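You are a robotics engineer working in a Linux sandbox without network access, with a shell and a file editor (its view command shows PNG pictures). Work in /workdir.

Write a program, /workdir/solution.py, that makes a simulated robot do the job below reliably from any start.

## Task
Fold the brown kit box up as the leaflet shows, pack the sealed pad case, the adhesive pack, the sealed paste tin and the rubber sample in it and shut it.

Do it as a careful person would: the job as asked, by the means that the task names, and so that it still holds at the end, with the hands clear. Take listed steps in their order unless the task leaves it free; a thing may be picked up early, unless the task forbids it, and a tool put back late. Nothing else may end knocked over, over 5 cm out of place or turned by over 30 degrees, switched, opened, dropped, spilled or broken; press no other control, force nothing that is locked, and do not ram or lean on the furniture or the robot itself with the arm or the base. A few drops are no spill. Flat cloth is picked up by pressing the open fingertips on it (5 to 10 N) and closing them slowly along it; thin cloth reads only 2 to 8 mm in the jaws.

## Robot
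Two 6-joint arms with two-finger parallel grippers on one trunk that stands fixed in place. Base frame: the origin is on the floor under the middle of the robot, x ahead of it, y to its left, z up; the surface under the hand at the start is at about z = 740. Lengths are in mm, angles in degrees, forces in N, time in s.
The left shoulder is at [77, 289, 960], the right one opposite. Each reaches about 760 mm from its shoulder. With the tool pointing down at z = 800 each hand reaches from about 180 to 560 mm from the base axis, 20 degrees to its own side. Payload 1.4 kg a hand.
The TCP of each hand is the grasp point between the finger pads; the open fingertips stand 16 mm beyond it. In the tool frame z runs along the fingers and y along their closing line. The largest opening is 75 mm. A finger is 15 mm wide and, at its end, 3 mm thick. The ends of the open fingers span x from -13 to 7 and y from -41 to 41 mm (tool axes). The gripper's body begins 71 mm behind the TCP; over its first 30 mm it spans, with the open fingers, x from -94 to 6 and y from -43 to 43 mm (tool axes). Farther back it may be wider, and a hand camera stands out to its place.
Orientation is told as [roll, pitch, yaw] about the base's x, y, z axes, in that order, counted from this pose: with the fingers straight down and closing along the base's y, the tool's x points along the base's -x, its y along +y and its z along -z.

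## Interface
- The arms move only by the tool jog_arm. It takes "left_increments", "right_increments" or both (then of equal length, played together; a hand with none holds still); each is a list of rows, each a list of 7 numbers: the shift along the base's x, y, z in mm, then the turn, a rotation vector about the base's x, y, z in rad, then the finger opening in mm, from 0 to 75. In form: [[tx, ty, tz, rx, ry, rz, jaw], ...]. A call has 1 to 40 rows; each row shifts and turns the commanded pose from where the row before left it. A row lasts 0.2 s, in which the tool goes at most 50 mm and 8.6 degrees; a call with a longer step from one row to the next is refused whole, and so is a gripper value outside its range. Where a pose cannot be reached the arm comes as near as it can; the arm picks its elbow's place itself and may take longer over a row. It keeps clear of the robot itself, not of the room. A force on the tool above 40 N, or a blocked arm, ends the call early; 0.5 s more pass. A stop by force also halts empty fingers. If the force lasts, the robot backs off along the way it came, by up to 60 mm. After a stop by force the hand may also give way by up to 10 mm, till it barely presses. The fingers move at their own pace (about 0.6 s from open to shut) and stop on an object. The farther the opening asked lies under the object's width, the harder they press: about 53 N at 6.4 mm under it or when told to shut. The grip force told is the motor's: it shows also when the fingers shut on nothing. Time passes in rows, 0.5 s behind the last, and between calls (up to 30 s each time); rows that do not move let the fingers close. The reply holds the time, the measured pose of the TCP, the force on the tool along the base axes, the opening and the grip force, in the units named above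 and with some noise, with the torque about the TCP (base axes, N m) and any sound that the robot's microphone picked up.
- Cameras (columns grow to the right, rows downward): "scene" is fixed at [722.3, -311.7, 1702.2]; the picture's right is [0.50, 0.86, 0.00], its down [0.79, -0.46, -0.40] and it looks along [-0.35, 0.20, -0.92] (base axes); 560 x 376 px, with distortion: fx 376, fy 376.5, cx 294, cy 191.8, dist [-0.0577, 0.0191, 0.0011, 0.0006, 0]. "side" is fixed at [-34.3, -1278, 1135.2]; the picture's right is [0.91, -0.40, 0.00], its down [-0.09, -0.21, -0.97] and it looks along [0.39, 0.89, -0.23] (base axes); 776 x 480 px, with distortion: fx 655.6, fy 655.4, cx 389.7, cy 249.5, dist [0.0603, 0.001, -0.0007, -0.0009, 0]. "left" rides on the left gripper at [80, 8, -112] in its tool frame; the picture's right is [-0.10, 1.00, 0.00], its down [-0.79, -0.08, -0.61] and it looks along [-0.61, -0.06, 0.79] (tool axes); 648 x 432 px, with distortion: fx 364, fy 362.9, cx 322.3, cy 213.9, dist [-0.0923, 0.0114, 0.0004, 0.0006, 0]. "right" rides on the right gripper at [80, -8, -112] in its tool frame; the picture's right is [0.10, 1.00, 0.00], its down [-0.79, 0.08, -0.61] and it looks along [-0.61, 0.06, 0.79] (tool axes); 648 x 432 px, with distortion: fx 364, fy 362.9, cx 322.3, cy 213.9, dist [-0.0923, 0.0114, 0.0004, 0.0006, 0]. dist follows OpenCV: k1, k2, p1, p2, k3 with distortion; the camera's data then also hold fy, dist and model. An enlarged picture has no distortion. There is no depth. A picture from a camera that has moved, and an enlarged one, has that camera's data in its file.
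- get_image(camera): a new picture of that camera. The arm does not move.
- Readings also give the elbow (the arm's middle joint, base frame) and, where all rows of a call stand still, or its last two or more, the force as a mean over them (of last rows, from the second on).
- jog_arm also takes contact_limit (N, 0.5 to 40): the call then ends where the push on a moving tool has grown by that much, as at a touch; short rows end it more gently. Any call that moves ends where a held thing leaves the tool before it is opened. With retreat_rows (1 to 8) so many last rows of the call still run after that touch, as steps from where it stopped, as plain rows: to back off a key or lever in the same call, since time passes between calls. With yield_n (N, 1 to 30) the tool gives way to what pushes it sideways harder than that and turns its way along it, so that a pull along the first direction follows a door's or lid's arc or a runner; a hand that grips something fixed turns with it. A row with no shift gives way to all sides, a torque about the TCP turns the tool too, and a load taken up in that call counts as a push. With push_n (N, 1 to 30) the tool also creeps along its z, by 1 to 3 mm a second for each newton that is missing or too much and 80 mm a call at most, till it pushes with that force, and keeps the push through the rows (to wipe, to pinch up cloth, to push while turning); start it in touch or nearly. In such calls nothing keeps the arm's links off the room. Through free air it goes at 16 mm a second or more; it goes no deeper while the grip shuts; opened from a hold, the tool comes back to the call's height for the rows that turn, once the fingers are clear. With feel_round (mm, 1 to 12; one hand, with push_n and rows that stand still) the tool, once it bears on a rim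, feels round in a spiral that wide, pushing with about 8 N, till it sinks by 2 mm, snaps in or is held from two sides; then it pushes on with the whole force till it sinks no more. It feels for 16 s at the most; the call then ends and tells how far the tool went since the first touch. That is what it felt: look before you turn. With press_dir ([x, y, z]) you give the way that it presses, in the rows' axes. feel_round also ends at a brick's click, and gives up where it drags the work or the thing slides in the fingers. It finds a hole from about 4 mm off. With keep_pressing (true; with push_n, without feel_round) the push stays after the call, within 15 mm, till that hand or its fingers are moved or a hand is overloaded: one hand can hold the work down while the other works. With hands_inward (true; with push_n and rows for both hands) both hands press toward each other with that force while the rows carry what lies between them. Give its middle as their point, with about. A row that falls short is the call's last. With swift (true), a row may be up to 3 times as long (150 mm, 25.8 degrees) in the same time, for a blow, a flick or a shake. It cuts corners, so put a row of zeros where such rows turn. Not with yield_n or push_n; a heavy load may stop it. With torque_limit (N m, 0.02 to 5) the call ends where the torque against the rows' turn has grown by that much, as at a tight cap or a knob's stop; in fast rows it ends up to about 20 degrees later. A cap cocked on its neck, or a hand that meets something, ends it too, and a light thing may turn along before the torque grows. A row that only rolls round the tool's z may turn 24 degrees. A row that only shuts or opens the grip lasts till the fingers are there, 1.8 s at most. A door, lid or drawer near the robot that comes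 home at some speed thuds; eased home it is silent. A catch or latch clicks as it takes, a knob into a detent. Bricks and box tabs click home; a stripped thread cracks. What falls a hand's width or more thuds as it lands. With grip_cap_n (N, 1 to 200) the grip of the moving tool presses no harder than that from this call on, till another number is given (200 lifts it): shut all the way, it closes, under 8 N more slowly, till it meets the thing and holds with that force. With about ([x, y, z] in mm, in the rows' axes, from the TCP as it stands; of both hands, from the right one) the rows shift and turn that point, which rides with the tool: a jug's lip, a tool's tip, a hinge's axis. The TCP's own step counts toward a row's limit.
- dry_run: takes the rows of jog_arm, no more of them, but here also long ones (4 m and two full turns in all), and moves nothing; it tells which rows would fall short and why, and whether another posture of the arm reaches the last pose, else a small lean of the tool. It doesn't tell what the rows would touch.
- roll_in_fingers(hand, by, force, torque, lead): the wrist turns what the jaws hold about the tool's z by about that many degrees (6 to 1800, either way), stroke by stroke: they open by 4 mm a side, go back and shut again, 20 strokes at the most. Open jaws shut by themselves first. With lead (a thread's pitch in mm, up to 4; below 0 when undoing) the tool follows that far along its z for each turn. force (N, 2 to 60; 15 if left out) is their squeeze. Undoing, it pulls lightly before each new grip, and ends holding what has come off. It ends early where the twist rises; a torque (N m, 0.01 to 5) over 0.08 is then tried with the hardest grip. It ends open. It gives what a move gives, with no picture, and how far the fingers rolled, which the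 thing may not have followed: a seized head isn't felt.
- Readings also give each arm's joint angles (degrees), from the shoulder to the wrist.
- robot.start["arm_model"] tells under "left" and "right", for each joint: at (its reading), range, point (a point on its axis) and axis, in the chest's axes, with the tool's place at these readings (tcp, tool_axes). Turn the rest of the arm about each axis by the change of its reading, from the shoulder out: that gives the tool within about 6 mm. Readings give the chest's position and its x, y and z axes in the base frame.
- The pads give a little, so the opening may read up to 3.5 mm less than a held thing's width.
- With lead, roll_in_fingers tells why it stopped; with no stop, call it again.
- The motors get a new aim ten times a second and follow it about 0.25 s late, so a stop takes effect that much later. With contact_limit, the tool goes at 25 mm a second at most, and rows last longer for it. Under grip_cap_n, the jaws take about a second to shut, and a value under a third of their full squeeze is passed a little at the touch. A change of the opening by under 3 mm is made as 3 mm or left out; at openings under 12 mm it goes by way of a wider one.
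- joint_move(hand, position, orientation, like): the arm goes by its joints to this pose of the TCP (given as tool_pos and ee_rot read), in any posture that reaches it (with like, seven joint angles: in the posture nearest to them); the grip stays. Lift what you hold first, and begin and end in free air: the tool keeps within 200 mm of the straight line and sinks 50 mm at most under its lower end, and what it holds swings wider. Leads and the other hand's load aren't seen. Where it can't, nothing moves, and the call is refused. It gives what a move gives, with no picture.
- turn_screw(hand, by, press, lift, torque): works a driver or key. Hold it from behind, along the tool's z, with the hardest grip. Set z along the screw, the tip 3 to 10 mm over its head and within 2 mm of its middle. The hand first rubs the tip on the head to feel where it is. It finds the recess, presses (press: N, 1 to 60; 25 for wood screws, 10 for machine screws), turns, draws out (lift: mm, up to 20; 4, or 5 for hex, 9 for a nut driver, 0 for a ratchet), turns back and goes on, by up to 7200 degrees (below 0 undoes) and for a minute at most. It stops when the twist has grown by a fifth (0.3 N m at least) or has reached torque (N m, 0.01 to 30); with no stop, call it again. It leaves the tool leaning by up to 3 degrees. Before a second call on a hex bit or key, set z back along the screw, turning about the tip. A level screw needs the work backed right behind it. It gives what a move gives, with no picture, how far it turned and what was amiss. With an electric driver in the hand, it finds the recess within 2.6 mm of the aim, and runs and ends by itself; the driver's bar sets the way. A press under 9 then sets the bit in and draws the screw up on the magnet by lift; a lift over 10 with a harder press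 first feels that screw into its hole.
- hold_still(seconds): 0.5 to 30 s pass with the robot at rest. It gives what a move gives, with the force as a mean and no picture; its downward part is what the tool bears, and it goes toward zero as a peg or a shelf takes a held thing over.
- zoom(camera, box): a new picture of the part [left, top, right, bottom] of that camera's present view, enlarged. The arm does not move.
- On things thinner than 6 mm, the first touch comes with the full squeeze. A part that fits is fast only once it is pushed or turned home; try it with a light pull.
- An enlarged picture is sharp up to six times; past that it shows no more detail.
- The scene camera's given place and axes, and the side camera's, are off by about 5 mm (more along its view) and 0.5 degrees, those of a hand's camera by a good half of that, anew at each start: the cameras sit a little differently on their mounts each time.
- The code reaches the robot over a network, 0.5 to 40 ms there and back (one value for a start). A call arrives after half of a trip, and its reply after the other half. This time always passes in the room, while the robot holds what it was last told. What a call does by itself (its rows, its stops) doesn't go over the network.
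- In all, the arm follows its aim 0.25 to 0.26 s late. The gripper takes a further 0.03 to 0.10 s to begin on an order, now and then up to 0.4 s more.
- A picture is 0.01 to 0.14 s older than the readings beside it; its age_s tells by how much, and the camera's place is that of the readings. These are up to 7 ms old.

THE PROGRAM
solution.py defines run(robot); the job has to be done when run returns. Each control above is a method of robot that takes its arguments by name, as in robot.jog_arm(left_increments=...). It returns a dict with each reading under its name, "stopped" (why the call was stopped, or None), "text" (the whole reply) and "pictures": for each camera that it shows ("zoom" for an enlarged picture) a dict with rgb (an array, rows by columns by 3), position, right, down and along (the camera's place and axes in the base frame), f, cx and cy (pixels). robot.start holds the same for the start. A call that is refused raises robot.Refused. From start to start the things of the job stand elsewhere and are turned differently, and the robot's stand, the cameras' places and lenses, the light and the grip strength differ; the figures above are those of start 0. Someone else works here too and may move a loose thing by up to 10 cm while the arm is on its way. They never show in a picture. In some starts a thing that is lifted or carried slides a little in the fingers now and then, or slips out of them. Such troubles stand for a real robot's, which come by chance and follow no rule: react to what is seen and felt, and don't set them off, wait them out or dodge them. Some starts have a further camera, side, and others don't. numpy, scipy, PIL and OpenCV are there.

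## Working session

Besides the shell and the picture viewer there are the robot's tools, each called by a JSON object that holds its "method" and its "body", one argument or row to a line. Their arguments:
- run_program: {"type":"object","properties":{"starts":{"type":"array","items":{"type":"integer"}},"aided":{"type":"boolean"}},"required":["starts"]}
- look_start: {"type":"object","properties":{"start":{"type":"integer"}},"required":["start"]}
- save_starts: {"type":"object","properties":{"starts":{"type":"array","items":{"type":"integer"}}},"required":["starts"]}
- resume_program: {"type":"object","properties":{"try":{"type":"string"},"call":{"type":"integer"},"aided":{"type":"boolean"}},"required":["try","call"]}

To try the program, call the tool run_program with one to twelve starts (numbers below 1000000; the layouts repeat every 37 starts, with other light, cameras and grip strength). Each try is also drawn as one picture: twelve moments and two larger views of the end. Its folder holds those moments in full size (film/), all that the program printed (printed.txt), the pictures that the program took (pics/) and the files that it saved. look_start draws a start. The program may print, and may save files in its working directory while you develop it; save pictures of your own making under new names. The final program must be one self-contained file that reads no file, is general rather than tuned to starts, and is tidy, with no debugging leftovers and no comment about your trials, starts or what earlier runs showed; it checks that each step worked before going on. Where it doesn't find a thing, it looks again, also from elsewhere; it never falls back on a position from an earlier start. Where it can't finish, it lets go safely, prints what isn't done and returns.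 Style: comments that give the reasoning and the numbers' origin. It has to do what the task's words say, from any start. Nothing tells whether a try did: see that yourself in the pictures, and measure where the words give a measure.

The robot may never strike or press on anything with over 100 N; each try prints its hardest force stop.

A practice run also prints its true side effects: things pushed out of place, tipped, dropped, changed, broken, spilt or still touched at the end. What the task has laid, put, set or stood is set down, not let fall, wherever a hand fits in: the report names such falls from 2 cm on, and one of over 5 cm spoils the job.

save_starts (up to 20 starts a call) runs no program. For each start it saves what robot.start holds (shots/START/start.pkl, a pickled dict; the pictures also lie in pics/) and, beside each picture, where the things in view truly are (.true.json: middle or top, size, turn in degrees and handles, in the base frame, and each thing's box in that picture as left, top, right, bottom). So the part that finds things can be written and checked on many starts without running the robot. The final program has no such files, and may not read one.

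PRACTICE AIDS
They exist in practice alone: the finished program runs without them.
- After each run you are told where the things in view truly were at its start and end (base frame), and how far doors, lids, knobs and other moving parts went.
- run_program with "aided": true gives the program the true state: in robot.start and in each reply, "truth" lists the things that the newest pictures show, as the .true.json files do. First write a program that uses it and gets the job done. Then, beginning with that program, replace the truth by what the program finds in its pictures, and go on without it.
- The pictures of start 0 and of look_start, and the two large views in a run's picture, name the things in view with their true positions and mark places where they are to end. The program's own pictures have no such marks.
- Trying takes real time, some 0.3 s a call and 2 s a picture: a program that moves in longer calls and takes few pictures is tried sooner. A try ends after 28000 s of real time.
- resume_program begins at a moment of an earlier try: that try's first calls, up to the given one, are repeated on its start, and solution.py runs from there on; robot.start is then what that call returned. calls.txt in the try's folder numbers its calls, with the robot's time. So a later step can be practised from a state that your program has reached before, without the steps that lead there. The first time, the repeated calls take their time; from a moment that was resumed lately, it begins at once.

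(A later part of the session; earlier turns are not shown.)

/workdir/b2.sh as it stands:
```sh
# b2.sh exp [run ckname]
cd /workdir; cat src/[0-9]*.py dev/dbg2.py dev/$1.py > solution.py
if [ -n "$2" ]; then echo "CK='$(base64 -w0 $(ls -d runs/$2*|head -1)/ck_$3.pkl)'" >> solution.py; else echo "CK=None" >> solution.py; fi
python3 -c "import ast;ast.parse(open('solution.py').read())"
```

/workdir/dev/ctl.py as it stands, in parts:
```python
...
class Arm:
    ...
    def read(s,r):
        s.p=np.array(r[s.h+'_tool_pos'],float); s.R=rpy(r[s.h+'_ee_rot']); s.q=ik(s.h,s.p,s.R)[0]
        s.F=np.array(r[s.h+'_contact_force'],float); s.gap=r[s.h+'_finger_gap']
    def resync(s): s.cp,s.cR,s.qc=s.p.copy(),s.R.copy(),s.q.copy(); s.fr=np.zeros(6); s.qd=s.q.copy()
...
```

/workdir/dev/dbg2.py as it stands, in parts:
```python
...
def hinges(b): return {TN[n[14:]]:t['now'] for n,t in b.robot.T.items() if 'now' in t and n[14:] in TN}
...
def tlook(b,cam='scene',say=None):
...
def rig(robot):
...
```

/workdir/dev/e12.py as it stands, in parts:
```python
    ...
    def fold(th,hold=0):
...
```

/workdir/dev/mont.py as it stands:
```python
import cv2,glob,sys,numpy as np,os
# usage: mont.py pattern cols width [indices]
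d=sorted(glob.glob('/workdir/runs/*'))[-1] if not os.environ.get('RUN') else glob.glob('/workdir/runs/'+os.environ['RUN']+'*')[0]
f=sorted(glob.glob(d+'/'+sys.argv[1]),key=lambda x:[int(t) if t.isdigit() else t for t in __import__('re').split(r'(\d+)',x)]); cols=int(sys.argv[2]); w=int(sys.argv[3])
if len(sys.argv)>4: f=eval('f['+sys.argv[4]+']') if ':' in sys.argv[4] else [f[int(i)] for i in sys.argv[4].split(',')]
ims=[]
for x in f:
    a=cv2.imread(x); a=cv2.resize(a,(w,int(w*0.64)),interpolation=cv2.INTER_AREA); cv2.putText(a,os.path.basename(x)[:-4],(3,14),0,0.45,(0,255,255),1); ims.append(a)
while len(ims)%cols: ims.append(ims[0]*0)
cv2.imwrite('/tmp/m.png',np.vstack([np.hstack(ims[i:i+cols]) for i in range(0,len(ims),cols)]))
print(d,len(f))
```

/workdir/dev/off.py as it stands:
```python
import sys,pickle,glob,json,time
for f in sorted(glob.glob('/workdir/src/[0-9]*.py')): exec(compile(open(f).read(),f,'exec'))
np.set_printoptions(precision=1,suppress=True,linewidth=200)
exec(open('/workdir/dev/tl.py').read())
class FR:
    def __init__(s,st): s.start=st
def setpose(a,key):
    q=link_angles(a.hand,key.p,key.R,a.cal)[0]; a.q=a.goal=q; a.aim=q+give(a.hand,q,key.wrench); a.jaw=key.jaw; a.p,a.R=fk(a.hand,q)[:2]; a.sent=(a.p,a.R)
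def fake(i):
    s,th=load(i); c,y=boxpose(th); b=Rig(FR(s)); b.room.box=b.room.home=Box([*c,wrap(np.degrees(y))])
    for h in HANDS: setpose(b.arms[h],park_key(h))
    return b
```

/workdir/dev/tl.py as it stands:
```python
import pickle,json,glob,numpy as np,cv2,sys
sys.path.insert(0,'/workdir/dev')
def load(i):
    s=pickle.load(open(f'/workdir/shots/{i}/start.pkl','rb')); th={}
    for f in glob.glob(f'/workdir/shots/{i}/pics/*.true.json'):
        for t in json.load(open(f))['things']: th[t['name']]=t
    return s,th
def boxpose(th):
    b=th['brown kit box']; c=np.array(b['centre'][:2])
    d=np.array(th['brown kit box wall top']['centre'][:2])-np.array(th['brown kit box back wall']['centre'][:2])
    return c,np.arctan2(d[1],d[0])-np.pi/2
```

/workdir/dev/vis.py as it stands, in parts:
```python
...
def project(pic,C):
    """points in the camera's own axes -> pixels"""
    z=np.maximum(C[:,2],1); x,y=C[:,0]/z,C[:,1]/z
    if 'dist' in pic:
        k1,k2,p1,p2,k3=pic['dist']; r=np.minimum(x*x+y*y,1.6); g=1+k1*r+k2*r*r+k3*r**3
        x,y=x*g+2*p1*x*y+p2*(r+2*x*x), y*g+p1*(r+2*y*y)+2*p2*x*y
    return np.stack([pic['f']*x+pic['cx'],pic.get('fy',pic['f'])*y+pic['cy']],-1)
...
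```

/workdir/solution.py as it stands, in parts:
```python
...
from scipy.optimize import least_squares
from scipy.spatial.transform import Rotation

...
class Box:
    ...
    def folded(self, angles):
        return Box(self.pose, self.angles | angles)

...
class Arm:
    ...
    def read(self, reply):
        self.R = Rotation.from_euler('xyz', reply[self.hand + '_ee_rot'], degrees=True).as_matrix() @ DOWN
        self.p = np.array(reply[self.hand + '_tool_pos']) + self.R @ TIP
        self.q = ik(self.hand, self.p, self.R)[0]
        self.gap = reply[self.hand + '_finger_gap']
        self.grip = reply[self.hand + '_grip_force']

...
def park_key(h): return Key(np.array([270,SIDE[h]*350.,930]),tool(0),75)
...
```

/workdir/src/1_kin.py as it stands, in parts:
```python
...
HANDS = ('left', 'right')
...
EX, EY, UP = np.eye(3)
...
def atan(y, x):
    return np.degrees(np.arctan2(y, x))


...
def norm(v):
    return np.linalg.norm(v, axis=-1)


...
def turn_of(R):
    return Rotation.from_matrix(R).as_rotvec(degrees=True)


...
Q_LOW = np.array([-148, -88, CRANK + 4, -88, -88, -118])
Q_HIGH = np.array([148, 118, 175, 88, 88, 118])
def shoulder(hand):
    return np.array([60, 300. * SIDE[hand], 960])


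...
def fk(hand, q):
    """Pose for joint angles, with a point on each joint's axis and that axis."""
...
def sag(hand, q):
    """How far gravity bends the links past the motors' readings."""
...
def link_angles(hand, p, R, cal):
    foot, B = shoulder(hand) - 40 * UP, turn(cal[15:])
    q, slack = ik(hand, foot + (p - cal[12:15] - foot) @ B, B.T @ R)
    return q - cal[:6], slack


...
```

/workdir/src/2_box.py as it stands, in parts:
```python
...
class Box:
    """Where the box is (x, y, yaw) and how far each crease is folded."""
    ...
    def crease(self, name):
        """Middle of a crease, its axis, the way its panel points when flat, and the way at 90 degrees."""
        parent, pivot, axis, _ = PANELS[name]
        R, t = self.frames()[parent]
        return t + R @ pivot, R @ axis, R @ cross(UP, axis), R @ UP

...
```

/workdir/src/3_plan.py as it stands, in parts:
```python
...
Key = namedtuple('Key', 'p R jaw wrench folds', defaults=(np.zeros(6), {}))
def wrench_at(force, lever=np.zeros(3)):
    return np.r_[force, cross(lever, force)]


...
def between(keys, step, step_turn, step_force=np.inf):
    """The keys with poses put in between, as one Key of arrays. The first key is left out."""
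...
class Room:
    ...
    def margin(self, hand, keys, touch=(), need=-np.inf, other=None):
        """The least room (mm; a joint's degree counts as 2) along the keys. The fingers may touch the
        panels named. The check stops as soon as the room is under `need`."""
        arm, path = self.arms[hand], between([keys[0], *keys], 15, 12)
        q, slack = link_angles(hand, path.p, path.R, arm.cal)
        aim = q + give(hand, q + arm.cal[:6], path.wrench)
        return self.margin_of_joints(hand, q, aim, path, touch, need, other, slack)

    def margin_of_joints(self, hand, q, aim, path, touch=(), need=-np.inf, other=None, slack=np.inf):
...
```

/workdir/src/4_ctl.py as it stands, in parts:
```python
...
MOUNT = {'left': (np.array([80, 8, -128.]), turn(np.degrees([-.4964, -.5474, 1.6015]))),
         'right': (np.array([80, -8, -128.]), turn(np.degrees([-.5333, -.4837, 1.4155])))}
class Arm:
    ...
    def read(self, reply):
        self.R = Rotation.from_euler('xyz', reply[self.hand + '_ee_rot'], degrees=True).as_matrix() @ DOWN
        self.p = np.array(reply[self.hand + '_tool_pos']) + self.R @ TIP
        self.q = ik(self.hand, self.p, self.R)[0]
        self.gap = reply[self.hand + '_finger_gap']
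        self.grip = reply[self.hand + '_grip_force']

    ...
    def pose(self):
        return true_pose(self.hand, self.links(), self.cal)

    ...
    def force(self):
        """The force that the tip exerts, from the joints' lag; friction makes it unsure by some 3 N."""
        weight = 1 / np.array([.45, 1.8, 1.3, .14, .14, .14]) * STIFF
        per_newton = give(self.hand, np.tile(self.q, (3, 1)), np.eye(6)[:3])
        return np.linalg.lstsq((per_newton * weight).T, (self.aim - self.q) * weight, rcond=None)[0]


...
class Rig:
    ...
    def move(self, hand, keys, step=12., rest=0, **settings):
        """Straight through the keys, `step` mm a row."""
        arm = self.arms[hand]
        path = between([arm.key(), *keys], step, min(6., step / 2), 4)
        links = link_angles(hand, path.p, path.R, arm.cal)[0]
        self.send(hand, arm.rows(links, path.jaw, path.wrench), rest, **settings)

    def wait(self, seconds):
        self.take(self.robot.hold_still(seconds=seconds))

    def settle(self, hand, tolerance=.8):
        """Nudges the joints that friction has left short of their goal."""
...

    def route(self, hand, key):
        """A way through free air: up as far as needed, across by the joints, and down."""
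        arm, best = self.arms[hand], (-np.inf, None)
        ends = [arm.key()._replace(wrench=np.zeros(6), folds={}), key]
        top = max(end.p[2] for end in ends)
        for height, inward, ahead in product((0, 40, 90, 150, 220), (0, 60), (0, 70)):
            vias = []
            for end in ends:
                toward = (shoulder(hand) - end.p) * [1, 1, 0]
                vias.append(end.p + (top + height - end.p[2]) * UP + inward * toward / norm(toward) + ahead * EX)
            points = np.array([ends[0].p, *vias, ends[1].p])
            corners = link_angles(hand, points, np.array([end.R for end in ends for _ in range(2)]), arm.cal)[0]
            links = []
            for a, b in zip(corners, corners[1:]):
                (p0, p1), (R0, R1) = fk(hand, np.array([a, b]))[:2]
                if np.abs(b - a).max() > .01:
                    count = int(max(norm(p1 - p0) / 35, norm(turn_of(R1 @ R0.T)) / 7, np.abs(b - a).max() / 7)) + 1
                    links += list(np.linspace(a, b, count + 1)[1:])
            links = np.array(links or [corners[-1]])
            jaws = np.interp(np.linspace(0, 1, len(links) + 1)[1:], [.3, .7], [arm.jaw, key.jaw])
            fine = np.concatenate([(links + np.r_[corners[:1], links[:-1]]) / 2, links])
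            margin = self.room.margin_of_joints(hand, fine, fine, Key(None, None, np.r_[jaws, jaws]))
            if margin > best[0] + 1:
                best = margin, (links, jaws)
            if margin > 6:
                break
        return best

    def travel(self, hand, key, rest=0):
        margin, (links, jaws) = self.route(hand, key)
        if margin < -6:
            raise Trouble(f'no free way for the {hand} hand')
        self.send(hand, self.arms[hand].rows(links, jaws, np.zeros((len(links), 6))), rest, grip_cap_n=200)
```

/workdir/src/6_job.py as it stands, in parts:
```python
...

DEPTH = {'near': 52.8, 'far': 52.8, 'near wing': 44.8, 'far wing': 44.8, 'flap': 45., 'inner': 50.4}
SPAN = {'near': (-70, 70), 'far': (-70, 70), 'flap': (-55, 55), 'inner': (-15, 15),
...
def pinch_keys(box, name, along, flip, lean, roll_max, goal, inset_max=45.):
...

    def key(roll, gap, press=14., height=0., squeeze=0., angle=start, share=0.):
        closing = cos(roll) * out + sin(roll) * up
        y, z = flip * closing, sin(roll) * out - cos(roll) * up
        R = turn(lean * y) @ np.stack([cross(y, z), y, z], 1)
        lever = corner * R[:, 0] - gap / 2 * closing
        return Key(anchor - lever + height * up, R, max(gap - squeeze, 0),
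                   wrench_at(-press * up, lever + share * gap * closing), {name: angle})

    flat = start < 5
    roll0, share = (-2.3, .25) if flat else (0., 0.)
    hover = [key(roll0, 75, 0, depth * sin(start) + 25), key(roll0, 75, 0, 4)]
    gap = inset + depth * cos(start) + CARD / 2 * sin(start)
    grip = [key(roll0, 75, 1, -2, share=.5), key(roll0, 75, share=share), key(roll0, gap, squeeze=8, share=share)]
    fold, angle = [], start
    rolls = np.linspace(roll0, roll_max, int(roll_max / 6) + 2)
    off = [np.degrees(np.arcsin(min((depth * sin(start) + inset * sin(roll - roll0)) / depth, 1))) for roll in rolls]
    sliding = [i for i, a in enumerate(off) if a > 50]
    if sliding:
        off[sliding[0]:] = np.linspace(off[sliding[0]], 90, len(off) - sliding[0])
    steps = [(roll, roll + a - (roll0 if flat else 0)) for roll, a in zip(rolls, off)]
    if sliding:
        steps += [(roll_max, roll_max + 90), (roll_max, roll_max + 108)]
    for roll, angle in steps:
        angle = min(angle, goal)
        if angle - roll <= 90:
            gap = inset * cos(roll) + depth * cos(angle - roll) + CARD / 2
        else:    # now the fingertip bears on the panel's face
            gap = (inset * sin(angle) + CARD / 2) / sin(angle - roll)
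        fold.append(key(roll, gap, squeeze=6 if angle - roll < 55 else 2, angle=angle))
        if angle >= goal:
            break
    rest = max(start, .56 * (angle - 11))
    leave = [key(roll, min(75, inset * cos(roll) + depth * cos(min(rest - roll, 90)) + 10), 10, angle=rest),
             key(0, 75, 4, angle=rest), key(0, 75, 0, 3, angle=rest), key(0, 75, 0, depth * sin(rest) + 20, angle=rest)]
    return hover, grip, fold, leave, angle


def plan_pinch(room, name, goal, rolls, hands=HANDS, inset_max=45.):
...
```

```bash
cd /workdir; ls src runs | tail -12
sed -i 's/GUARD_RADII = np.r_\[72, 72, np.full(6, 53), 25\]/GUARD_RADII = np.r_[72, 72, np.full(6, 53), 50]/' src/3_plan.py
cat > dev/x2.py <<'E'
def state(b,h,name):
    A=b.arms[h]; p,R=A.pose(); o,ax,out,up=b.room.box.crease(name); e=R[:,1]*np.sign(R[:,1]@out); i=p-e*A.gap/2-o; t=p+e*A.gap/2-o
    return '[r%.1f in %.1f,%.1f out %.1f,%.1f g%.0f F%s a%.0f]'%(atan(e@up,e@out),i@out,i@up+1.5,t@out,t@up+1.5,A.grip,(np.array([out,up])@A.force()).round(),hinges(b)[name])
def pinch(b,name,goal,rolls,cap,**kw):
    o,m=plan_pinch(b.room,name,goal,rolls,['right'],**kw)
    if o is None: print('no plan',name,b.room.why); raise SystemExit
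    h,_,_,(hover,grip,fold,leave),angle,par=o; A=b.arms[h]; S=lambda t:print(t,state(b,h,name))
    b.travel(h,hover[0]); b.move(h,hover[1:],rest=1); b.settle(h); S('hover')
    b.move(h,grip[:1],4,rest=1); S('touch'); b.move(h,grip[1:2],4,rest=1); S('press'); b.move(h,[grip[2]._replace(jaw=0)],4,rest=6,grip_cap_n=cap); S('grip')
    for k in fold[1:]:
        b.move(h,[k._replace(jaw=0)],8,grip_cap_n=cap); S(' %.0f'%k.folds[name])
        if hinges(b)[name]<k.folds[name]-25: break
    b.move(h,leave[1:],12,grip_cap_n=200); tlook(b,say='  ')
def run(robot):
    b=rig(robot); b.travel('left',park_key('left')); tlook(b,say='')
    pinch(b,'far',137,(24,),8); pinch(b,'near',137,(30,),8);  pinch(b,'near',137,(42,),8)
E
sh b2.sh x2 029 cal
```

```text
027_start12
028_start12
029_start16
030_start16

src:
1_kin.py
2_box.py
3_plan.py
4_ctl.py
5_old.py
6_job.py
```

{"method": "resume_program", "body": {
  "try": "029_start16",
  "call": 26,
  "aided": true
}}

```text
start 16: the program ran to its end; ended at 111 s after 47 calls; force stops 0; side effects: none; picture: runs/031_start16/film.png
truly, at the start (base frame, mm): brown kit box middle [397.0, -194.0, 741.0], turned 180.0 degrees; sealed pad case middle [445.0, 61.0, 749.0], turned 17.0 degrees; brown kit box inside top [397.0, -196.0, 743.0], turned 180.0 degrees; adhesive pack middle [576.0, 88.0, 750.0], turned 80.0 degrees; sealed paste tin middle [350.0, 85.0, 749.0], turned 73.0 degrees; rubber sample middle [282.0, 67.0, 749.0], turned 94.0 degrees; brown kit box right side middle [279.0, -194.0, 741.0], turned to 0.0 degrees (shut 90.0, open 0.0); brown kit box back wall middle [396.0, -308.0, 741.0], turned to -0.0 degrees (shut 90.0, open 0.0); brown kit box right back ear middle [278.0, -306.0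, 741.0], turned to 0.0 degrees (shut 90.0, open 0.0); brown kit box front wall middle [397.0, -81.0, 741.0], turned to -0.0 degrees (shut 90.0, open 0.0); brown kit box right front ear middle [279.0, -81.0, 741.0], turned to -0.0 degrees (shut 90.0, open 0.0); brown kit box wall top middle [397.0, -51.0, 741.0], turned to -0.0 degrees (shut 90.0, open 0.0); brown kit box left side middle [515.0, -195.0, 741.0], turned to 0.0 degrees (shut 90.0, open 0.0); brown kit box inner wall middle [397.0, -22.0, 741.0], turned to -0.0 degrees (shut 90.0, open 0.0); brown kit box left back ear middle [514.0, -307.0, 741.0], turned to 0.0 degrees (shut 90.0, open 0.0); brown kit box left front ear middle [515.0, -82.0, 741.0], turned to -0.0 degrees (shut 90.0, open 0.0)
truly, at the end (base frame, mm): brown kit box middle [394.0, -189.0, 741.0], turned 180.0 degrees; sealed pad case middle [445.0, 61.0, 749.0], turned 17.0 degrees; brown kit box inside top [394.0, -191.0, 743.0], turned 180.0 degrees; adhesive pack middle [576.0, 88.0, 750.0], turned 80.0 degrees; sealed paste tin middle [350.0, 85.0, 749.0], turned 73.0 degrees; rubber sample middle [282.0, 67.0, 749.0], turned 94.0 degrees; brown kit box right side middle [276.0, -189.0, 742.0], turned to 0.7 degrees (shut 90.0, open 0.0); brown kit box right front ear middle [276.0, -76.0, 742.0], turned to 0.0 degrees (shut 90.0, open 0.0); brown kit box right back ear middle [276.0, -301.0, 742.0], turned to 0.1 degrees (shut 90.0, open 0.0); brown kit box front wall middle [394.0, -76.0, 742.0], turned to 0.0 degrees (shut 90.0, open 0.0); brown kit box back wall middle [394.0, -302.0, 742.0], turned to 0.0 degrees (shut 90.0, open 0.0); brown kit box wall top middle [394.0, -46.0, 742.0], turned to 0.0 degrees (shut 90.0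, open 0.0); brown kit box inner wall middle [395.0, -16.0, 742.0], turned to 0.0 degrees (shut 90.0, open 0.0); brown kit box left side middle [512.0, -189.0, 742.0], turned to 0.3 degrees (shut 90.0, open 0.0); brown kit box right lid wing middle [286.0, -413.0, 742.0], turned to 0.0 degrees (shut 90.0, open 0.0); brown kit box lid middle [394.0, -410.0, 742.0], turned to -0.0 degrees (shut 90.0, open 0.0)
truly, parts that move: brown kit box right side turns from 90 (shut) to 0 (open) degrees: 0 at the start, 0 to 13.9 on the way, 0.7 at the end; brown kit box back wall turns from 90 (shut) to 0 (open) degrees: -0 at the start, -0 to 0.1 on the way, 0 at the end; brown kit box right back ear turns from 90 (shut) to 0 (open) degrees: 0 at the start, 0 to 0.1 on the way, 0.1 at the end; brown kit box front wall turns from 90 (shut) to 0 (open) degrees: -0 at the start, -0 to 0.1 on the way, 0 at the end; brown kit box right front ear turns from 90 (shut) to 0 (open) degrees: -0 at the start, -0 to -0 on the way, 0 at the end; brown kit box wall top turns from 90 (shut) to 0 (open) degrees: -0 at the start, -0 to -0 on the way, 0 at the end; brown kit box left side turns from 90 (shut) to 0 (open) degrees: 0 at the start, 0 to 12.8 on the way, 0.3 at the end; brown kit box inner wall turns from 90 (shut) to 0 (open) degrees: -0 at the start, -0 to -0 on the way, 0 at the end
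 t52 [0.1 0.1 0. ] tilt 0 
hover [r-2.6 in -16.1,5.2 out 58.7,1.8 g0 F[-0.  5.] a0]
touch [r-2.1 in -14.0,2.7 out 60.8,-0.0 g0 F[ 0. -4.] a0]
press [r-2.2 in -14.6,1.2 out 60.2,-1.6 g0 F[  0. -11.] a0]
grip [r-2.0 in -12.6,1.6 out 53.0,-0.8 g10 F[  1. -11.] a0]
 7 [r2.7 in -13.5,2.2 out 51.8,5.2 g9 F[ 2. -9.] a6]
 13 [r7.8 in -13.7,2.1 out 50.7,10.8 g7 F[ 2. -8.] a13]
 20 [r12.3 in -9.5,2.4 out 30.6,11.1 g0 F[ 1. -9.] a0]
 27 [r16.4 in -6.5,2.9 out 17.8,10.0 g0 F[ 1. -8.] a0]
   t74 [ 9.8  2.  -0.6] tilt 0 
hover [r-2.1 in -13.0,5.9 out 61.8,3.1 g0 F[-0.  4.] a0]
touch [r-2.5 in -14.3,3.8 out 60.5,0.6 g0 F[-1. -6.] a0]
press [r-2.4 in -14.1,3.8 out 60.7,0.7 g0 F[ 1. -9.] a0]
grip [r-1.1 in -9.3,2.7 out 55.6,1.4 g9 F[ -0. -19.] a1]
 7 [r3.7 in -10.1,2.6 out 54.3,6.7 g8 F[  2. -19.] a7]
 14 [r8.7 in -10.0,2.5 out 53.6,12.2 g6 F[  2. -16.] a13]
 20 [r13.9 in -8.2,2.9 out 43.0,15.6 g0 F[  2. -13.] a0]
 27 [r18.0 in -5.9,3.2 out 28.8,14.4 g0 F[  2. -10.] a0]
   t93 [ 4.6  3.4 -0.3] tilt 0 
hover [r-2.0 in -13.2,6.4 out 61.7,3.7 g0 F[-0. -0.] a0]
touch [r-2.1 in -11.6,3.5 out 63.3,0.7 g0 F[ -2. -11.] a0]
press [r-2.0 in -11.3,3.4 out 63.5,0.8 g0 F[  1. -13.] a0]
grip [r-1.4 in -8.9,2.6 out 56.0,1.1 g9 F[ -0. -20.] a1]
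 7 [r3.5 in -9.6,2.7 out 55.3,6.7 g8 F[  2. -19.] a7]
 14 [r9.1 in -9.5,2.5 out 54.3,12.7 g6 F[  2. -16.] a14]
 21 [r14.0 in -6.9,3.2 out 37.5,14.4 g0 F[  2. -13.] a1]
 28 [r18.2 in -3.6,3.4 out 25.0,12.8 g0 F[  2. -10.] a1]
   t111 [-2.4  5.6  0.3] tilt 0
```

```bash
cd /workdir; cat > dev/x3.py <<'E'
exec_state=0
def state(b,h,name):
    A=b.arms[h]; p,R=A.pose(); o,ax,out,up=b.room.box.crease(name); e=R[:,1]*np.sign(R[:,1]@out); i=p-e*A.gap/2-o; t=p+e*A.gap/2-o
    return '[r%.1f in %.1f,%.1f out %.1f,%.1f gap %.1f g%.1f F%s a%.1f]'%(atan(e@up,e@out),i@out,i@up+1.5,t@out,t@up+1.5,A.gap,A.grip,(np.array([out,up])@A.force()).round(),hinges(b)[name])
def tipzoom(b,h,y,half=14):
    mp,mR=MOUNT[h]; C=(np.array([0,y,-3.])-mp-b.arms[h].cal[6:9])@mR; pic=b.w.get('pic') or b.robot.get_image(camera=h)['pictures'][h]; b.w['pic']=pic
    u,v=project(pic,C[None])[0]; w=half*pic['f']/C[2]; b.robot.zoom(camera=h,box=[float(u-w*1.5),float(v-w),float(u+w*1.5),float(v+w)])
def run(robot):
    b=rig(robot); b.travel('left',park_key('left')); tlook(b,say=''); name='near'
    o,m=plan_pinch(b.room,name,137,(30,),['right'])
    h,_,_,(hover,grip,fold,leave),angle,par=o; A=b.arms[h]; S=lambda t:print(t,state(b,h,name)); print(par)
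    b.travel(h,hover[0]); b.move(h,hover[1:],rest=1); b.settle(h)
    b.move(h,grip[:2],4,rest=1); S('press'); ck(b,'p'); b.move(h,[grip[2]._replace(jaw=0)],4,rest=6,grip_cap_n=9); S('grip'); tipzoom(b,h,par[1]*33)
    P=between([grip[2]]+fold[1:],50,2.8)
    for i in range(len(P.p)):
        b.move(h,[Key(P.p[i],P.R[i],0,P.wrench[i])],8,grip_cap_n=9); S(' %.0f'%P.folds[name][i]); tipzoom(b,h,par[1]*33)
        if hinges(b)[name]<P.folds[name][i]-8: break
E
sh b2.sh x3 029 cal
```

```text
(no output)
```

{"method": "resume_program", "body": {
  "try": "029_start16",
  "call": 26,
  "aided": true
}}

```text
start 16: the program ran to its end; ended at 70 s after 22 calls; force stops 0; side effects: kit box is still touched; picture: runs/032_start16/film.png
truly, at the start (base frame, mm): brown kit box middle [397.0, -194.0, 741.0], turned 180.0 degrees; sealed pad case middle [445.0, 61.0, 749.0], turned 17.0 degrees; brown kit box inside top [397.0, -196.0, 743.0], turned 180.0 degrees; adhesive pack middle [576.0, 88.0, 750.0], turned 80.0 degrees; sealed paste tin middle [350.0, 85.0, 749.0], turned 73.0 degrees; rubber sample middle [282.0, 67.0, 749.0], turned 94.0 degrees; brown kit box right side middle [279.0, -194.0, 741.0], turned to 0.0 degrees (shut 90.0, open 0.0); brown kit box back wall middle [396.0, -308.0, 741.0], turned to -0.0 degrees (shut 90.0, open 0.0); brown kit box right back ear middle [278.0, -306.0, 741.0], turned to 0.0 degrees (shut 90.0, open 0.0); brown kit box front wall middle [397.0, -81.0, 741.0], turned to -0.0 degrees (shut 90.0, open 0.0); brown kit box right front ear middle [279.0, -81.0, 741.0], turned to -0.0 degrees (shut 90.0, open 0.0); brown kit box wall top middle [397.0, -51.0, 741.0], turned to -0.0 degrees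 (shut 90.0, open 0.0); brown kit box left side middle [515.0, -195.0, 741.0], turned to 0.0 degrees (shut 90.0, open 0.0); brown kit box inner wall middle [397.0, -22.0, 741.0], turned to -0.0 degrees (shut 90.0, open 0.0); brown kit box left back ear middle [514.0, -307.0, 741.0], turned to 0.0 degrees (shut 90.0, open 0.0); brown kit box left front ear middle [515.0, -82.0, 741.0], turned to -0.0 degrees (shut 90.0, open 0.0)
truly, at the end (base frame, mm): brown kit box middle [394.0, -194.0, 741.0], turned 180.0 degrees; sealed pad case middle [445.0, 61.0, 749.0], turned 17.0 degrees; brown kit box inside top [394.0, -196.0, 743.0], turned 180.0 degrees; adhesive pack middle [576.0, 88.0, 750.0], turned 80.0 degrees; sealed paste tin middle [350.0, 85.0, 749.0], turned 73.0 degrees; rubber sample middle [282.0, 67.0, 749.0], turned 94.0 degrees; brown kit box right side middle [276.0, -194.0, 741.0], turned to 0.0 degrees (shut 90.0, open 0.0); brown kit box right back ear middle [276.0, -306.0, 741.0], turned to 0.1 degrees (shut 90.0, open 0.0); brown kit box right front ear middle [276.0, -81.0, 742.0], turned to 0.0 degrees (shut 90.0, open 0.0); brown kit box back wall middle [394.0, -307.0, 741.0], turned to 0.1 degrees (shut 90.0, open 0.0); brown kit box front wall middle [394.0, -81.0, 742.0], turned to 0.0 degrees (shut 90.0, open 0.0); brown kit box wall top middle [394.0, -51.0, 742.0], turned to -0.0 degrees (shut 90.0, open 0.0); brown kit box inner wall middle [394.0, -21.0, 742.0], turned to -0.0 degrees (shut 90.0, open 0.0); brown kit box left side middle [512.0, -194.0, 741.0], turned to 0.0 degrees (shut 90.0, open 0.0); brown kit box right lid wing middle [286.0, -418.0, 741.0], turned to 0.0 degrees (shut 90.0, open 0.0); brown kit box lid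 middle [394.0, -415.0, 741.0], turned to -0.0 degrees (shut 90.0, open 0.0)
truly, parts that move: brown kit box right side turns from 90 (shut) to 0 (open) degrees: 0 at the start, 0 to 13.2 on the way, 0 at the end; brown kit box back wall turns from 90 (shut) to 0 (open) degrees: -0 at the start, -0 to 0.1 on the way, 0.1 at the end; brown kit box right back ear turns from 90 (shut) to 0 (open) degrees: 0 at the start, 0 to 0.1 on the way, 0.1 at the end; brown kit box front wall turns from 90 (shut) to 0 (open) degrees: -0 at the start, -0 to 0.2 on the way, 0 at the end; brown kit box right front ear turns from 90 (shut) to 0 (open) degrees: -0 at the start, -0 to -0 on the way, 0 at the end; brown kit box wall top turns from 90 (shut) to 0 (open) degrees: -0 at the start, -0 to -0 on the way, -0 at the end; brown kit box left side turns from 90 (shut) to 0 (open) degrees: 0 at the start, 0 to 0 on the way, 0 at the end; brown kit box inner wall turns from 90 (shut) to 0 (open) degrees: -0 at the start, -0 to -0 on the way, -0 at the end
 t52 [0.1 0.1 0. ] tilt 0 
(0, 1, 15, 30)
press [r-2.9 in -16.2,4.6 out 58.6,0.9 gap 74.9 g0.0 F[  1. -10.] a0.0]
CK p 35
grip [r-2.4 in -13.9,3.5 out 56.8,0.5 gap 70.7 g8.7 F[ -0. -17.] a0.1]
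 3 [r0.8 in -11.6,3.5 out 55.6,4.4 gap 67.2 g8.3 F[  1. -20.] a3.4]
 7 [r3.4 in -11.8,3.7 out 55.0,7.7 gap 66.9 g7.0 F[  2. -20.] a7.0]
 10 [r6.1 in -11.8,3.6 out 54.7,10.7 gap 66.9 g7.1 F[  2. -19.] a10.4]
 14 [r8.3 in -11.5,3.6 out 54.4,13.2 gap 66.6 g5.8 F[  3. -18.] a13.2]
 17 [r11.3 in -10.9,4.1 out 43.5,15.0 gap 55.4 g0.1 F[  2. -16.] a0.0]
```

```bash
cd /workdir; python3 dev/mont.py 'pics/*zoom.png' 4 320
```

```text
/workdir/runs/032_start16 6
```

View /tmp/m.png

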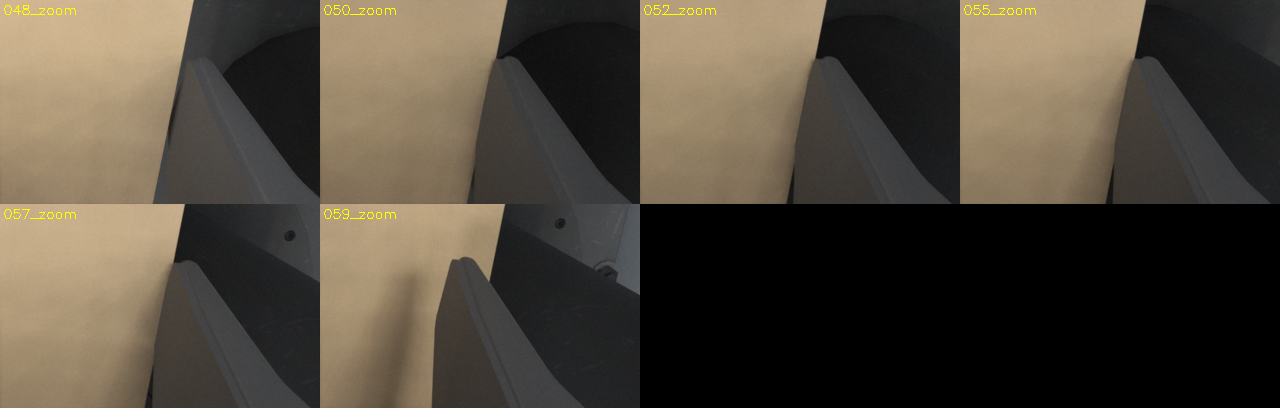

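```bash
cd /workdir; python3 - <<'E'
s=open('src/6_job.py').read()
s=s.replace("angle=start, share=0.):","angle=start, share=0., bias=0.):")
s=s.replace("""                   wrench_at(-press * up, lever + share * gap * closing), {name: angle})""","""                   wrench_at(-press * up, lever + share * gap * closing) - bias * np.r_[closing, 0, 0, 0], {name: angle})""")
s=s.replace("key(roll0, gap, squeeze=8, share=share)]","key(roll0, gap, squeeze=75, share=share / 2, bias=BIAS)]")
s=s.replace("fold.append(key(roll, gap, squeeze=6 if angle - roll < 55 else 2, angle=angle))","fold.append(key(roll, gap, squeeze=75 if angle - roll < 55 else 2, angle=angle, bias=BIAS if angle - roll < 55 else 2))")
s=s.replace("DEPTH = {","BIAS = 5.\nDEPTH = {")
open('src/6_job.py','w').write(s)
E
cat > dev/x1.py <<'E'
def state(b,h,name):
    A=b.arms[h]; p,R=A.pose(); o,ax,out,up=b.room.box.crease(name); e=R[:,1]*np.sign(R[:,1]@out); i=p-e*A.gap/2-o
    return ' [r%.0f i%.0f gap%.0f g%.0f a%.0f]'%(atan(e@up,e@out),-i@out,A.gap,A.grip,hinges(b)[name])
def pinch(b,name,goal,rolls=(60,50,42,35,28),hold=0,cap=14,**kw):
    o,m=plan_pinch(b.room,name,goal,rolls,['right'],**kw)
    if o is None: print('no plan',name,b.room.why); raise SystemExit
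    h,_,_,(hover,grip,fold,leave),angle,par=o; A=b.arms[h]
    b.travel(h,hover[0]); b.move(h,hover[1:],rest=1); b.settle(h)
    b.move(h,grip[:2],4); b.move(h,grip[2:],4,rest=5,grip_cap_n=cap); s='%s %s m%.0f:'%(name,par,m)+state(b,h,name)
    for i in range(1,len(fold),2):
        k=fold[i:i+2]; b.move(h,k,8,grip_cap_n=cap+i%4/4); s+=state(b,h,name)+'%.0f'%k[-1].folds[name]
        if hinges(b)[name]<k[-1].folds[name]-35: break
    if hold: b.wait(hold)
    b.move(h,leave,12,grip_cap_n=200); print(s); tlook(b,say='  ')
def run(robot):
    b=rig(robot); b.travel('left',park_key('left')); tlook(b,say='')
    for name in ('far','near'):
        for i in range(4):
            if b.room.box.angles[name]>66: break
            pinch(b,name,137)
        ck(b,name)
E
sh b2.sh x1 029 cal
```

```text
(no output)
```

{"method": "resume_program", "body": {
  "try": "029_start16",
  "call": 26,
  "aided": true
}}

```text
start 16: the program crashed; ended at 52 s after 2 calls; force stops 0; side effects: none; picture: runs/033_start16/film.png
truly, at the start (base frame, mm): brown kit box middle [397.0, -194.0, 741.0], turned 180.0 degrees; sealed pad case middle [445.0, 61.0, 749.0], turned 17.0 degrees; brown kit box inside top [397.0, -196.0, 743.0], turned 180.0 degrees; adhesive pack middle [576.0, 88.0, 750.0], turned 80.0 degrees; sealed paste tin middle [350.0, 85.0, 749.0], turned 73.0 degrees; rubber sample middle [282.0, 67.0, 749.0], turned 94.0 degrees; brown kit box right side middle [279.0, -194.0, 741.0], turned to 0.0 degrees (shut 90.0, open 0.0); brown kit box back wall middle [396.0, -308.0, 741.0], turned to -0.0 degrees (shut 90.0, open 0.0); brown kit box right back ear middle [278.0, -306.0, 741.0], turned to 0.0 degrees (shut 90.0, open 0.0); brown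 kit box front wall middle [397.0, -81.0, 741.0], turned to -0.0 degrees (shut 90.0, open 0.0); brown kit box right front ear middle [279.0, -81.0, 741.0], turned to -0.0 degrees (shut 90.0, open 0.0); brown kit box wall top middle [397.0, -51.0, 741.0], turned to -0.0 degrees (shut 90.0, open 0.0); brown kit box left side middle [515.0, -195.0, 741.0], turned to 0.0 degrees (shut 90.0, open 0.0); brown kit box inner wall middle [397.0, -22.0, 741.0], turned to -0.0 degrees (shut 90.0, open 0.0); brown kit box left back ear middle [514.0, -307.0, 741.0], turned to 0.0 degrees (shut 90.0, open 0.0); brown kit box left front ear middle [515.0, -82.0, 741.0], turned to -0.0 degrees (shut 90.0, open 0.0)
truly, at the end (base frame, mm): brown kit box middle [397.0, -194.0, 741.0], turned 180.0 degrees; sealed pad case middle [445.0, 61.0, 749.0], turned 17.0 degrees; brown kit box inside top [397.0, -196.0, 743.0], turned 180.0 degrees; adhesive pack middle [576.0, 88.0, 750.0], turned 80.0 degrees; sealed paste tin middle [350.0, 85.0, 749.0], turned 73.0 degrees; rubber sample middle [282.0, 67.0, 749.0], turned 94.0 degrees; brown kit box right back ear middle [278.0, -306.0, 741.0], turned to 0.0 degrees (shut 90.0, open 0.0); brown kit box right lid wing middle [288.0, -419.0, 741.0], turned to 0.0 degrees (shut 90.0, open 0.0); brown kit box back wall middle [396.0, -308.0, 741.0], turned to -0.0 degrees (shut 90.0, open 0.0); brown kit box lid middle [396.0, -416.0, 741.0], turned to 0.0 degrees (shut 90.0, open 0.0); brown kit box right side middle [279.0, -194.0, 741.0], turned to 0.0 degrees (shut 90.0, open 0.0); brown kit box lid flap middle [395.0, -519.0, 741.0], turned to 0.0 degrees (shut 90.0, open 0.0); brown kit box left lid wing middle [503.0, -419.0,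 741.0], turned to 0.0 degrees (shut 90.0, open 0.0); brown kit box left back ear middle [514.0, -307.0, 741.0], turned to 0.0 degrees (shut 90.0, open 0.0); brown kit box right front ear middle [279.0, -81.0, 741.0], turned to -0.0 degrees (shut 90.0, open 0.0); bored stopper middle [380.0, -618.0, 762.0], turned -90.0 degrees
truly, parts that move: brown kit box right side turns from 90 (shut) to 0 (open) degrees: 0 at the start, 0 to 0 on the way, 0 at the end; brown kit box back wall turns from 90 (shut) to 0 (open) degrees: -0 at the start, -0 to -0 on the way, -0 at the end; brown kit box right back ear turns from 90 (shut) to 0 (open) degrees: 0 at the start, 0 to 0 on the way, 0 at the end; brown kit box front wall turns from 90 (shut) to 0 (open) degrees: -0 at the start, -0 to -0 on the way, -0 at the end; brown kit box right front ear turns from 90 (shut) to 0 (open) degrees: -0 at the start, -0 to -0 on the way, -0 at the end; brown kit box wall top turns from 90 (shut) to 0 (open) degrees: -0 at the start, -0 to -0 on the way, -0 at the end; brown kit box left side turns from 90 (shut) to 0 (open) degrees: 0 at the start, 0 to 0 on the way, 0 at the end; brown kit box inner wall turns from 90 (shut) to 0 (open) degrees: -0 at the start, -0 to -0 on the way, -0 at the end
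 t52 [0.1 0.1 0. ] tilt 0 
Traceback (most recent call last):
  File "solution.py", line 837, in run
    pinch(b,name,137)
    ~~~~~^^^^^^^^^^^^
  File "solution.py", line 825, in pinch
    b.travel(h,hover[0]); b.move(h,hover[1:],rest=1); b.settle(h)
    ~~~~~~~~^^^^^^^^^^^^
  File "solution.py", line 578, in travel
    raise Trouble(f'no free way for the {hand} hand')
<run_path>.Trouble: no free way for the right hand
```

```bash
cd /workdir; cat > dev/dry.py <<'E'
# runs solution.py against a purely kinematic stand-in, to catch errors before a real try
import runpy,numpy as np,sys
G=runpy.run_path('/workdir/solution.py')['run'].__globals__
class Fake:
    Refused=Exception
    def __init__(s): s.start={}; s.b=None; s.t=0
    def rep(s):
        d={'stopped':None,'time_s':s.t}
        for h,a in s.b.arms.items():
            p,R=G['fk'](h,a.goal)[:2]; d[h+'_tool_pos']=p-R@G['TIP']; d[h+'_ee_rot']=G['Rotation'].from_matrix(R@G['DOWN'].T).as_euler('xyz',degrees=True); d[h+'_finger_gap']=a.jaw; d[h+'_grip_force']=0
            d[h+'_contact_force']=[0,0,0]
        return d
    def jog_arm(s,**k): s.t+=.5+.2*max(len(v) for n,v in k.items() if 'incr' in n); return s.rep()
    def hold_still(s,seconds): s.t+=seconds; return s.rep()
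    def get_image(s,**k): return {}
f=Fake(); rig0=G['rig']; mv=G['Rig'].move; A={}
def rig(r): b=rig0(r); f.b=b; A.update(b.room.box.angles); return b
def move(s,h,keys,*a,**k): mv(s,h,keys,*a,**k); [A.update(x.folds) for x in keys]
def tlook(b,cam=None,say=None):
    b.room.box=b.room.box.folded(A)
    if say is not None: print(say,'t%.0f'%f.t,{G['short'](k):round(float(v)) for k,v in A.items() if abs(v)>2})
rt=G['Rig'].travel
def travel(s,h,key,*a,**k):
    try: rt(s,h,key,*a,**k)
    except Exception: print({k:round(v) for k,v in s.room.why.items() if v<10}); raise
G.update(rig=rig,tlook=tlook,hinges=lambda b:dict(A),ck=lambda b,n:None,zoom_at=lambda *a:None); G['Rig'].move=move; G['Rig'].travel=travel
G['run'](f)
E
python3 dev/dry.py 2>&1 | tail -12 | cut -c1-250
```

```text
  File "/workdir/solution.py", line 837, in run
    pinch(b,name,137)
    ~~~~~^^^^^^^^^^^^
  File "/workdir/solution.py", line 825, in pinch
    b.travel(h,hover[0]); b.move(h,hover[1:],rest=1); b.settle(h)
    ~~~~~~~~^^^^^^^^^^^^
  File "/workdir/dev/dry.py", line 24, in travel
    try: rt(s,h,key,*a,**k)
         ~~^^^^^^^^^^^^^^^^
  File "/workdir/solution.py", line 578, in travel
    raise Trouble(f'no free way for the {hand} hand')
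<run_path>.Trouble: no free way for the right hand
```

```bash
cd /workdir; cat > /tmp/t2.py <<'E'
exec(open('/workdir/dev/off.py').read())
st=pickle.load(open('/workdir/runs/029_start16/ck_cal.pkl','rb')); b=fake(16)
for h in HANDS: b.arms[h].__dict__.update(st['a'][h])
setpose(b.arms['left'],park_key('left'))
b.room.box=b.room.home=Box(st['home'])
o,m=plan_pinch(b.room,'far',137,(60,50,42,35,28),['right']); print(o[5],m,b.room.margin(*o[:3]),{k:round(v) for k,v in b.room.why.items() if v<30})
m,(L,J)=b.route('right',o[1][0]); print(m,len(L))
for i in range(len(L)):
    b.room.margin_of_joints('right',L[i:i+1],L[i:i+1],Key(None,None,J[i:i+1])); print(i+1,{k:round(v) for k,v in b.room.why.items() if v<8},end='')
E
python3 /tmp/t2.py
```

```text
(0, -1, 28, 60) -0.4748880594803211 -0.4748880594803211 {'reach': 9, 'joints': 12, 'strain': 5, 'table': 5, 'clutter': 0, 'floor': 10, 'front': 4, 'top': 20, 'inner': 26, 'near': 28, 'near front ear': 30, 'far': 7, 'far front ear': 3}
-11.553587581252884 21
1 {}2 {}3 {}4 {}5 {}6 {}7 {}8 {}9 {}10 {'joints': 8}11 {'joints': 4}12 {'joints': 1}13 {'joints': -2}14 {'joints': -5}15 {'joints': -8}16 {'joints': -12}17 {'joints': -7}18 {'joints': -2}19 {'joints': 3}20 {'joints': 8}21 {'clutter': 5}
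```

```bash
cd /workdir; python3 - <<'E'
s=open('src/4_ctl.py').read()
a=s.index("    def route(self"); b=s.index("    def travel(self")
s=s[:a]+'''    def route(self, hand, key):
        """A way through free air: up as far as needed, across by the joints, and down."""
        arm, best = self.arms[hand], (-np.inf, None)
        ends = [arm.key(), key]
        first, last = arm.goal + sag(hand, arm.goal), link_angles(hand, key.p, key.R, arm.cal)[0]
        at_ends = np.array([first, last])
        at_ends = self.room.margin_of_joints(hand, at_ends, at_ends, Key(None, None, np.array([arm.jaw, key.jaw])))
        ways = product((0, 50, 120, 220), (0, 50, 120, 220), (0, 70), (0, 70))
        for *lifts, inward, ahead in sorted(ways, key=sum):
            vias = []
            for end, lift in zip(ends, lifts):
                toward = (shoulder(hand) - end.p) * [1, 1, 0]
                p = end.p + lift * UP + (inward * toward / norm(toward) + ahead * EX) * min(lift / 120, 1)
                vias.append(link_angles(hand, p, end.R, arm.cal)[0].clip(Q_LOW + 6, Q_HIGH - 6) if lift else None)
            corners = [q for q in (first, *vias, last) if q is not None]
            links = []
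            for a, b in zip(corners, corners[1:]):
                (p0, p1), (R0, R1) = fk(hand, np.array([a, b]))[:2]
                count = int(max(norm(p1 - p0) / 35, norm(turn_of(R1 @ R0.T)) / 7, np.abs(b - a).max() / 7)) + 1
                links += list(np.linspace(a, b, count + 1)[1:])
            links = np.array(links)
            jaws = np.interp(np.linspace(0, 1, len(links) + 1)[1:], [.3, .7], [arm.jaw, key.jaw])
            fine = np.concatenate([(links + np.r_[[first], links[:-1]]) / 2, links])
            margin = self.room.margin_of_joints(hand, fine, fine, Key(None, None, np.r_[jaws, jaws]), need=best[0])
            # The hand cuts corners at this speed, so 20 mm is wanted, but no more than the ends have.
            if margin > best[0] + .5:
                best = margin, (links, jaws)
            if margin > min(20, at_ends - 1):
                break
        return best[0] - min(at_ends, 0), best[1]

'''+s[b:]
s=s.replace("if margin < -6:","if margin < -3:")
open('src/4_ctl.py','w').write(s)
s=open('src/6_job.py').read()
s=s.replace("squeeze=75 if angle - roll < 55 else 2, angle=angle, bias=BIAS if angle - roll < 55 else 2","14 - roll / 15, squeeze=75 if angle - roll < 55 else 2, angle=angle, bias=BIAS if angle - roll < 55 else 2").replace("BIAS = 5.","BIAS = 4.")
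open('src/6_job.py','w').write(s)
s=open('dev/x1.py').read()
s=s.replace("pinch(b,name,137)","pinch(b,name,137,(24,) if b.room.box.angles[name]<5 else (45,40,35))").replace("grip_cap_n=cap+i%4/4","grip_cap_n=cap-max(0,i-3)*1.2")
open('dev/x1.py','w').write(s)
E
sh b2.sh x1 029 cal; python3 dev/dry.py 2>&1 | tail -18 | cut -c1-150
```

```text
 t4 {}
far (-70, -1, 0, 24) m6: [r-2 i-21 gap0 g0 a0] [r8 i-21 gap0 g0 a13]13 [r19 i-19 gap0 g0 a27]27 [r24 i-18 gap0 g0 a33]33
   t21 {'far': 12}
far (0, -1, 15, 45) m6: [r0 i-19 gap0 g0 a12] [r11 i-19 gap0 g0 a27]27 [r23 i-15 gap0 g0 a42]42 [r34 i-11 gap0 g0 a56]56 [r45 i-6 gap0 g0 a70]70
   t40 {'far': 33}
far (-70, -1, 15, 45) m6: [r0 i-12 gap0 g0 a33] [r11 i-10 gap0 g0 a50]50 [r23 i-6 gap0 g0 a68]68 [r34 i0 gap0 g0 a85]85 [r45 i22 gap16 g0 a135]135 [r4
   t60 {'far': 71}
near (0, 1, 15, 24) m11: [r-2 i-20 gap0 g0 a0] [r8 i-20 gap0 g0 a13]13 [r19 i-17 gap0 g0 a27]27 [r24 i-16 gap0 g0 a33]33
   t78 {'near': 12, 'far': 71}
near (0, 1, 15, 40) m11: [r-0 i-19 gap0 g0 a12] [r11 i-18 gap0 g0 a27]27 [r23 i-14 gap0 g0 a42]42 [r34 i-10 gap0 g0 a57]57 [r40 i-7 gap0 g0 a64]64
   t96 {'near': 30, 'far': 71}
near (0, 1, 0, 45) m6: [r-0 i-13 gap0 g0 a30] [r11 i-12 gap0 g0 a46]46 [r22 i-8 gap0 g0 a63]63 [r34 i-3 gap0 g0 a79]79 [r45 i3 gap0 g0 a96]96 [r45 i20
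   t113 {'near': 71, 'far': 71}
```

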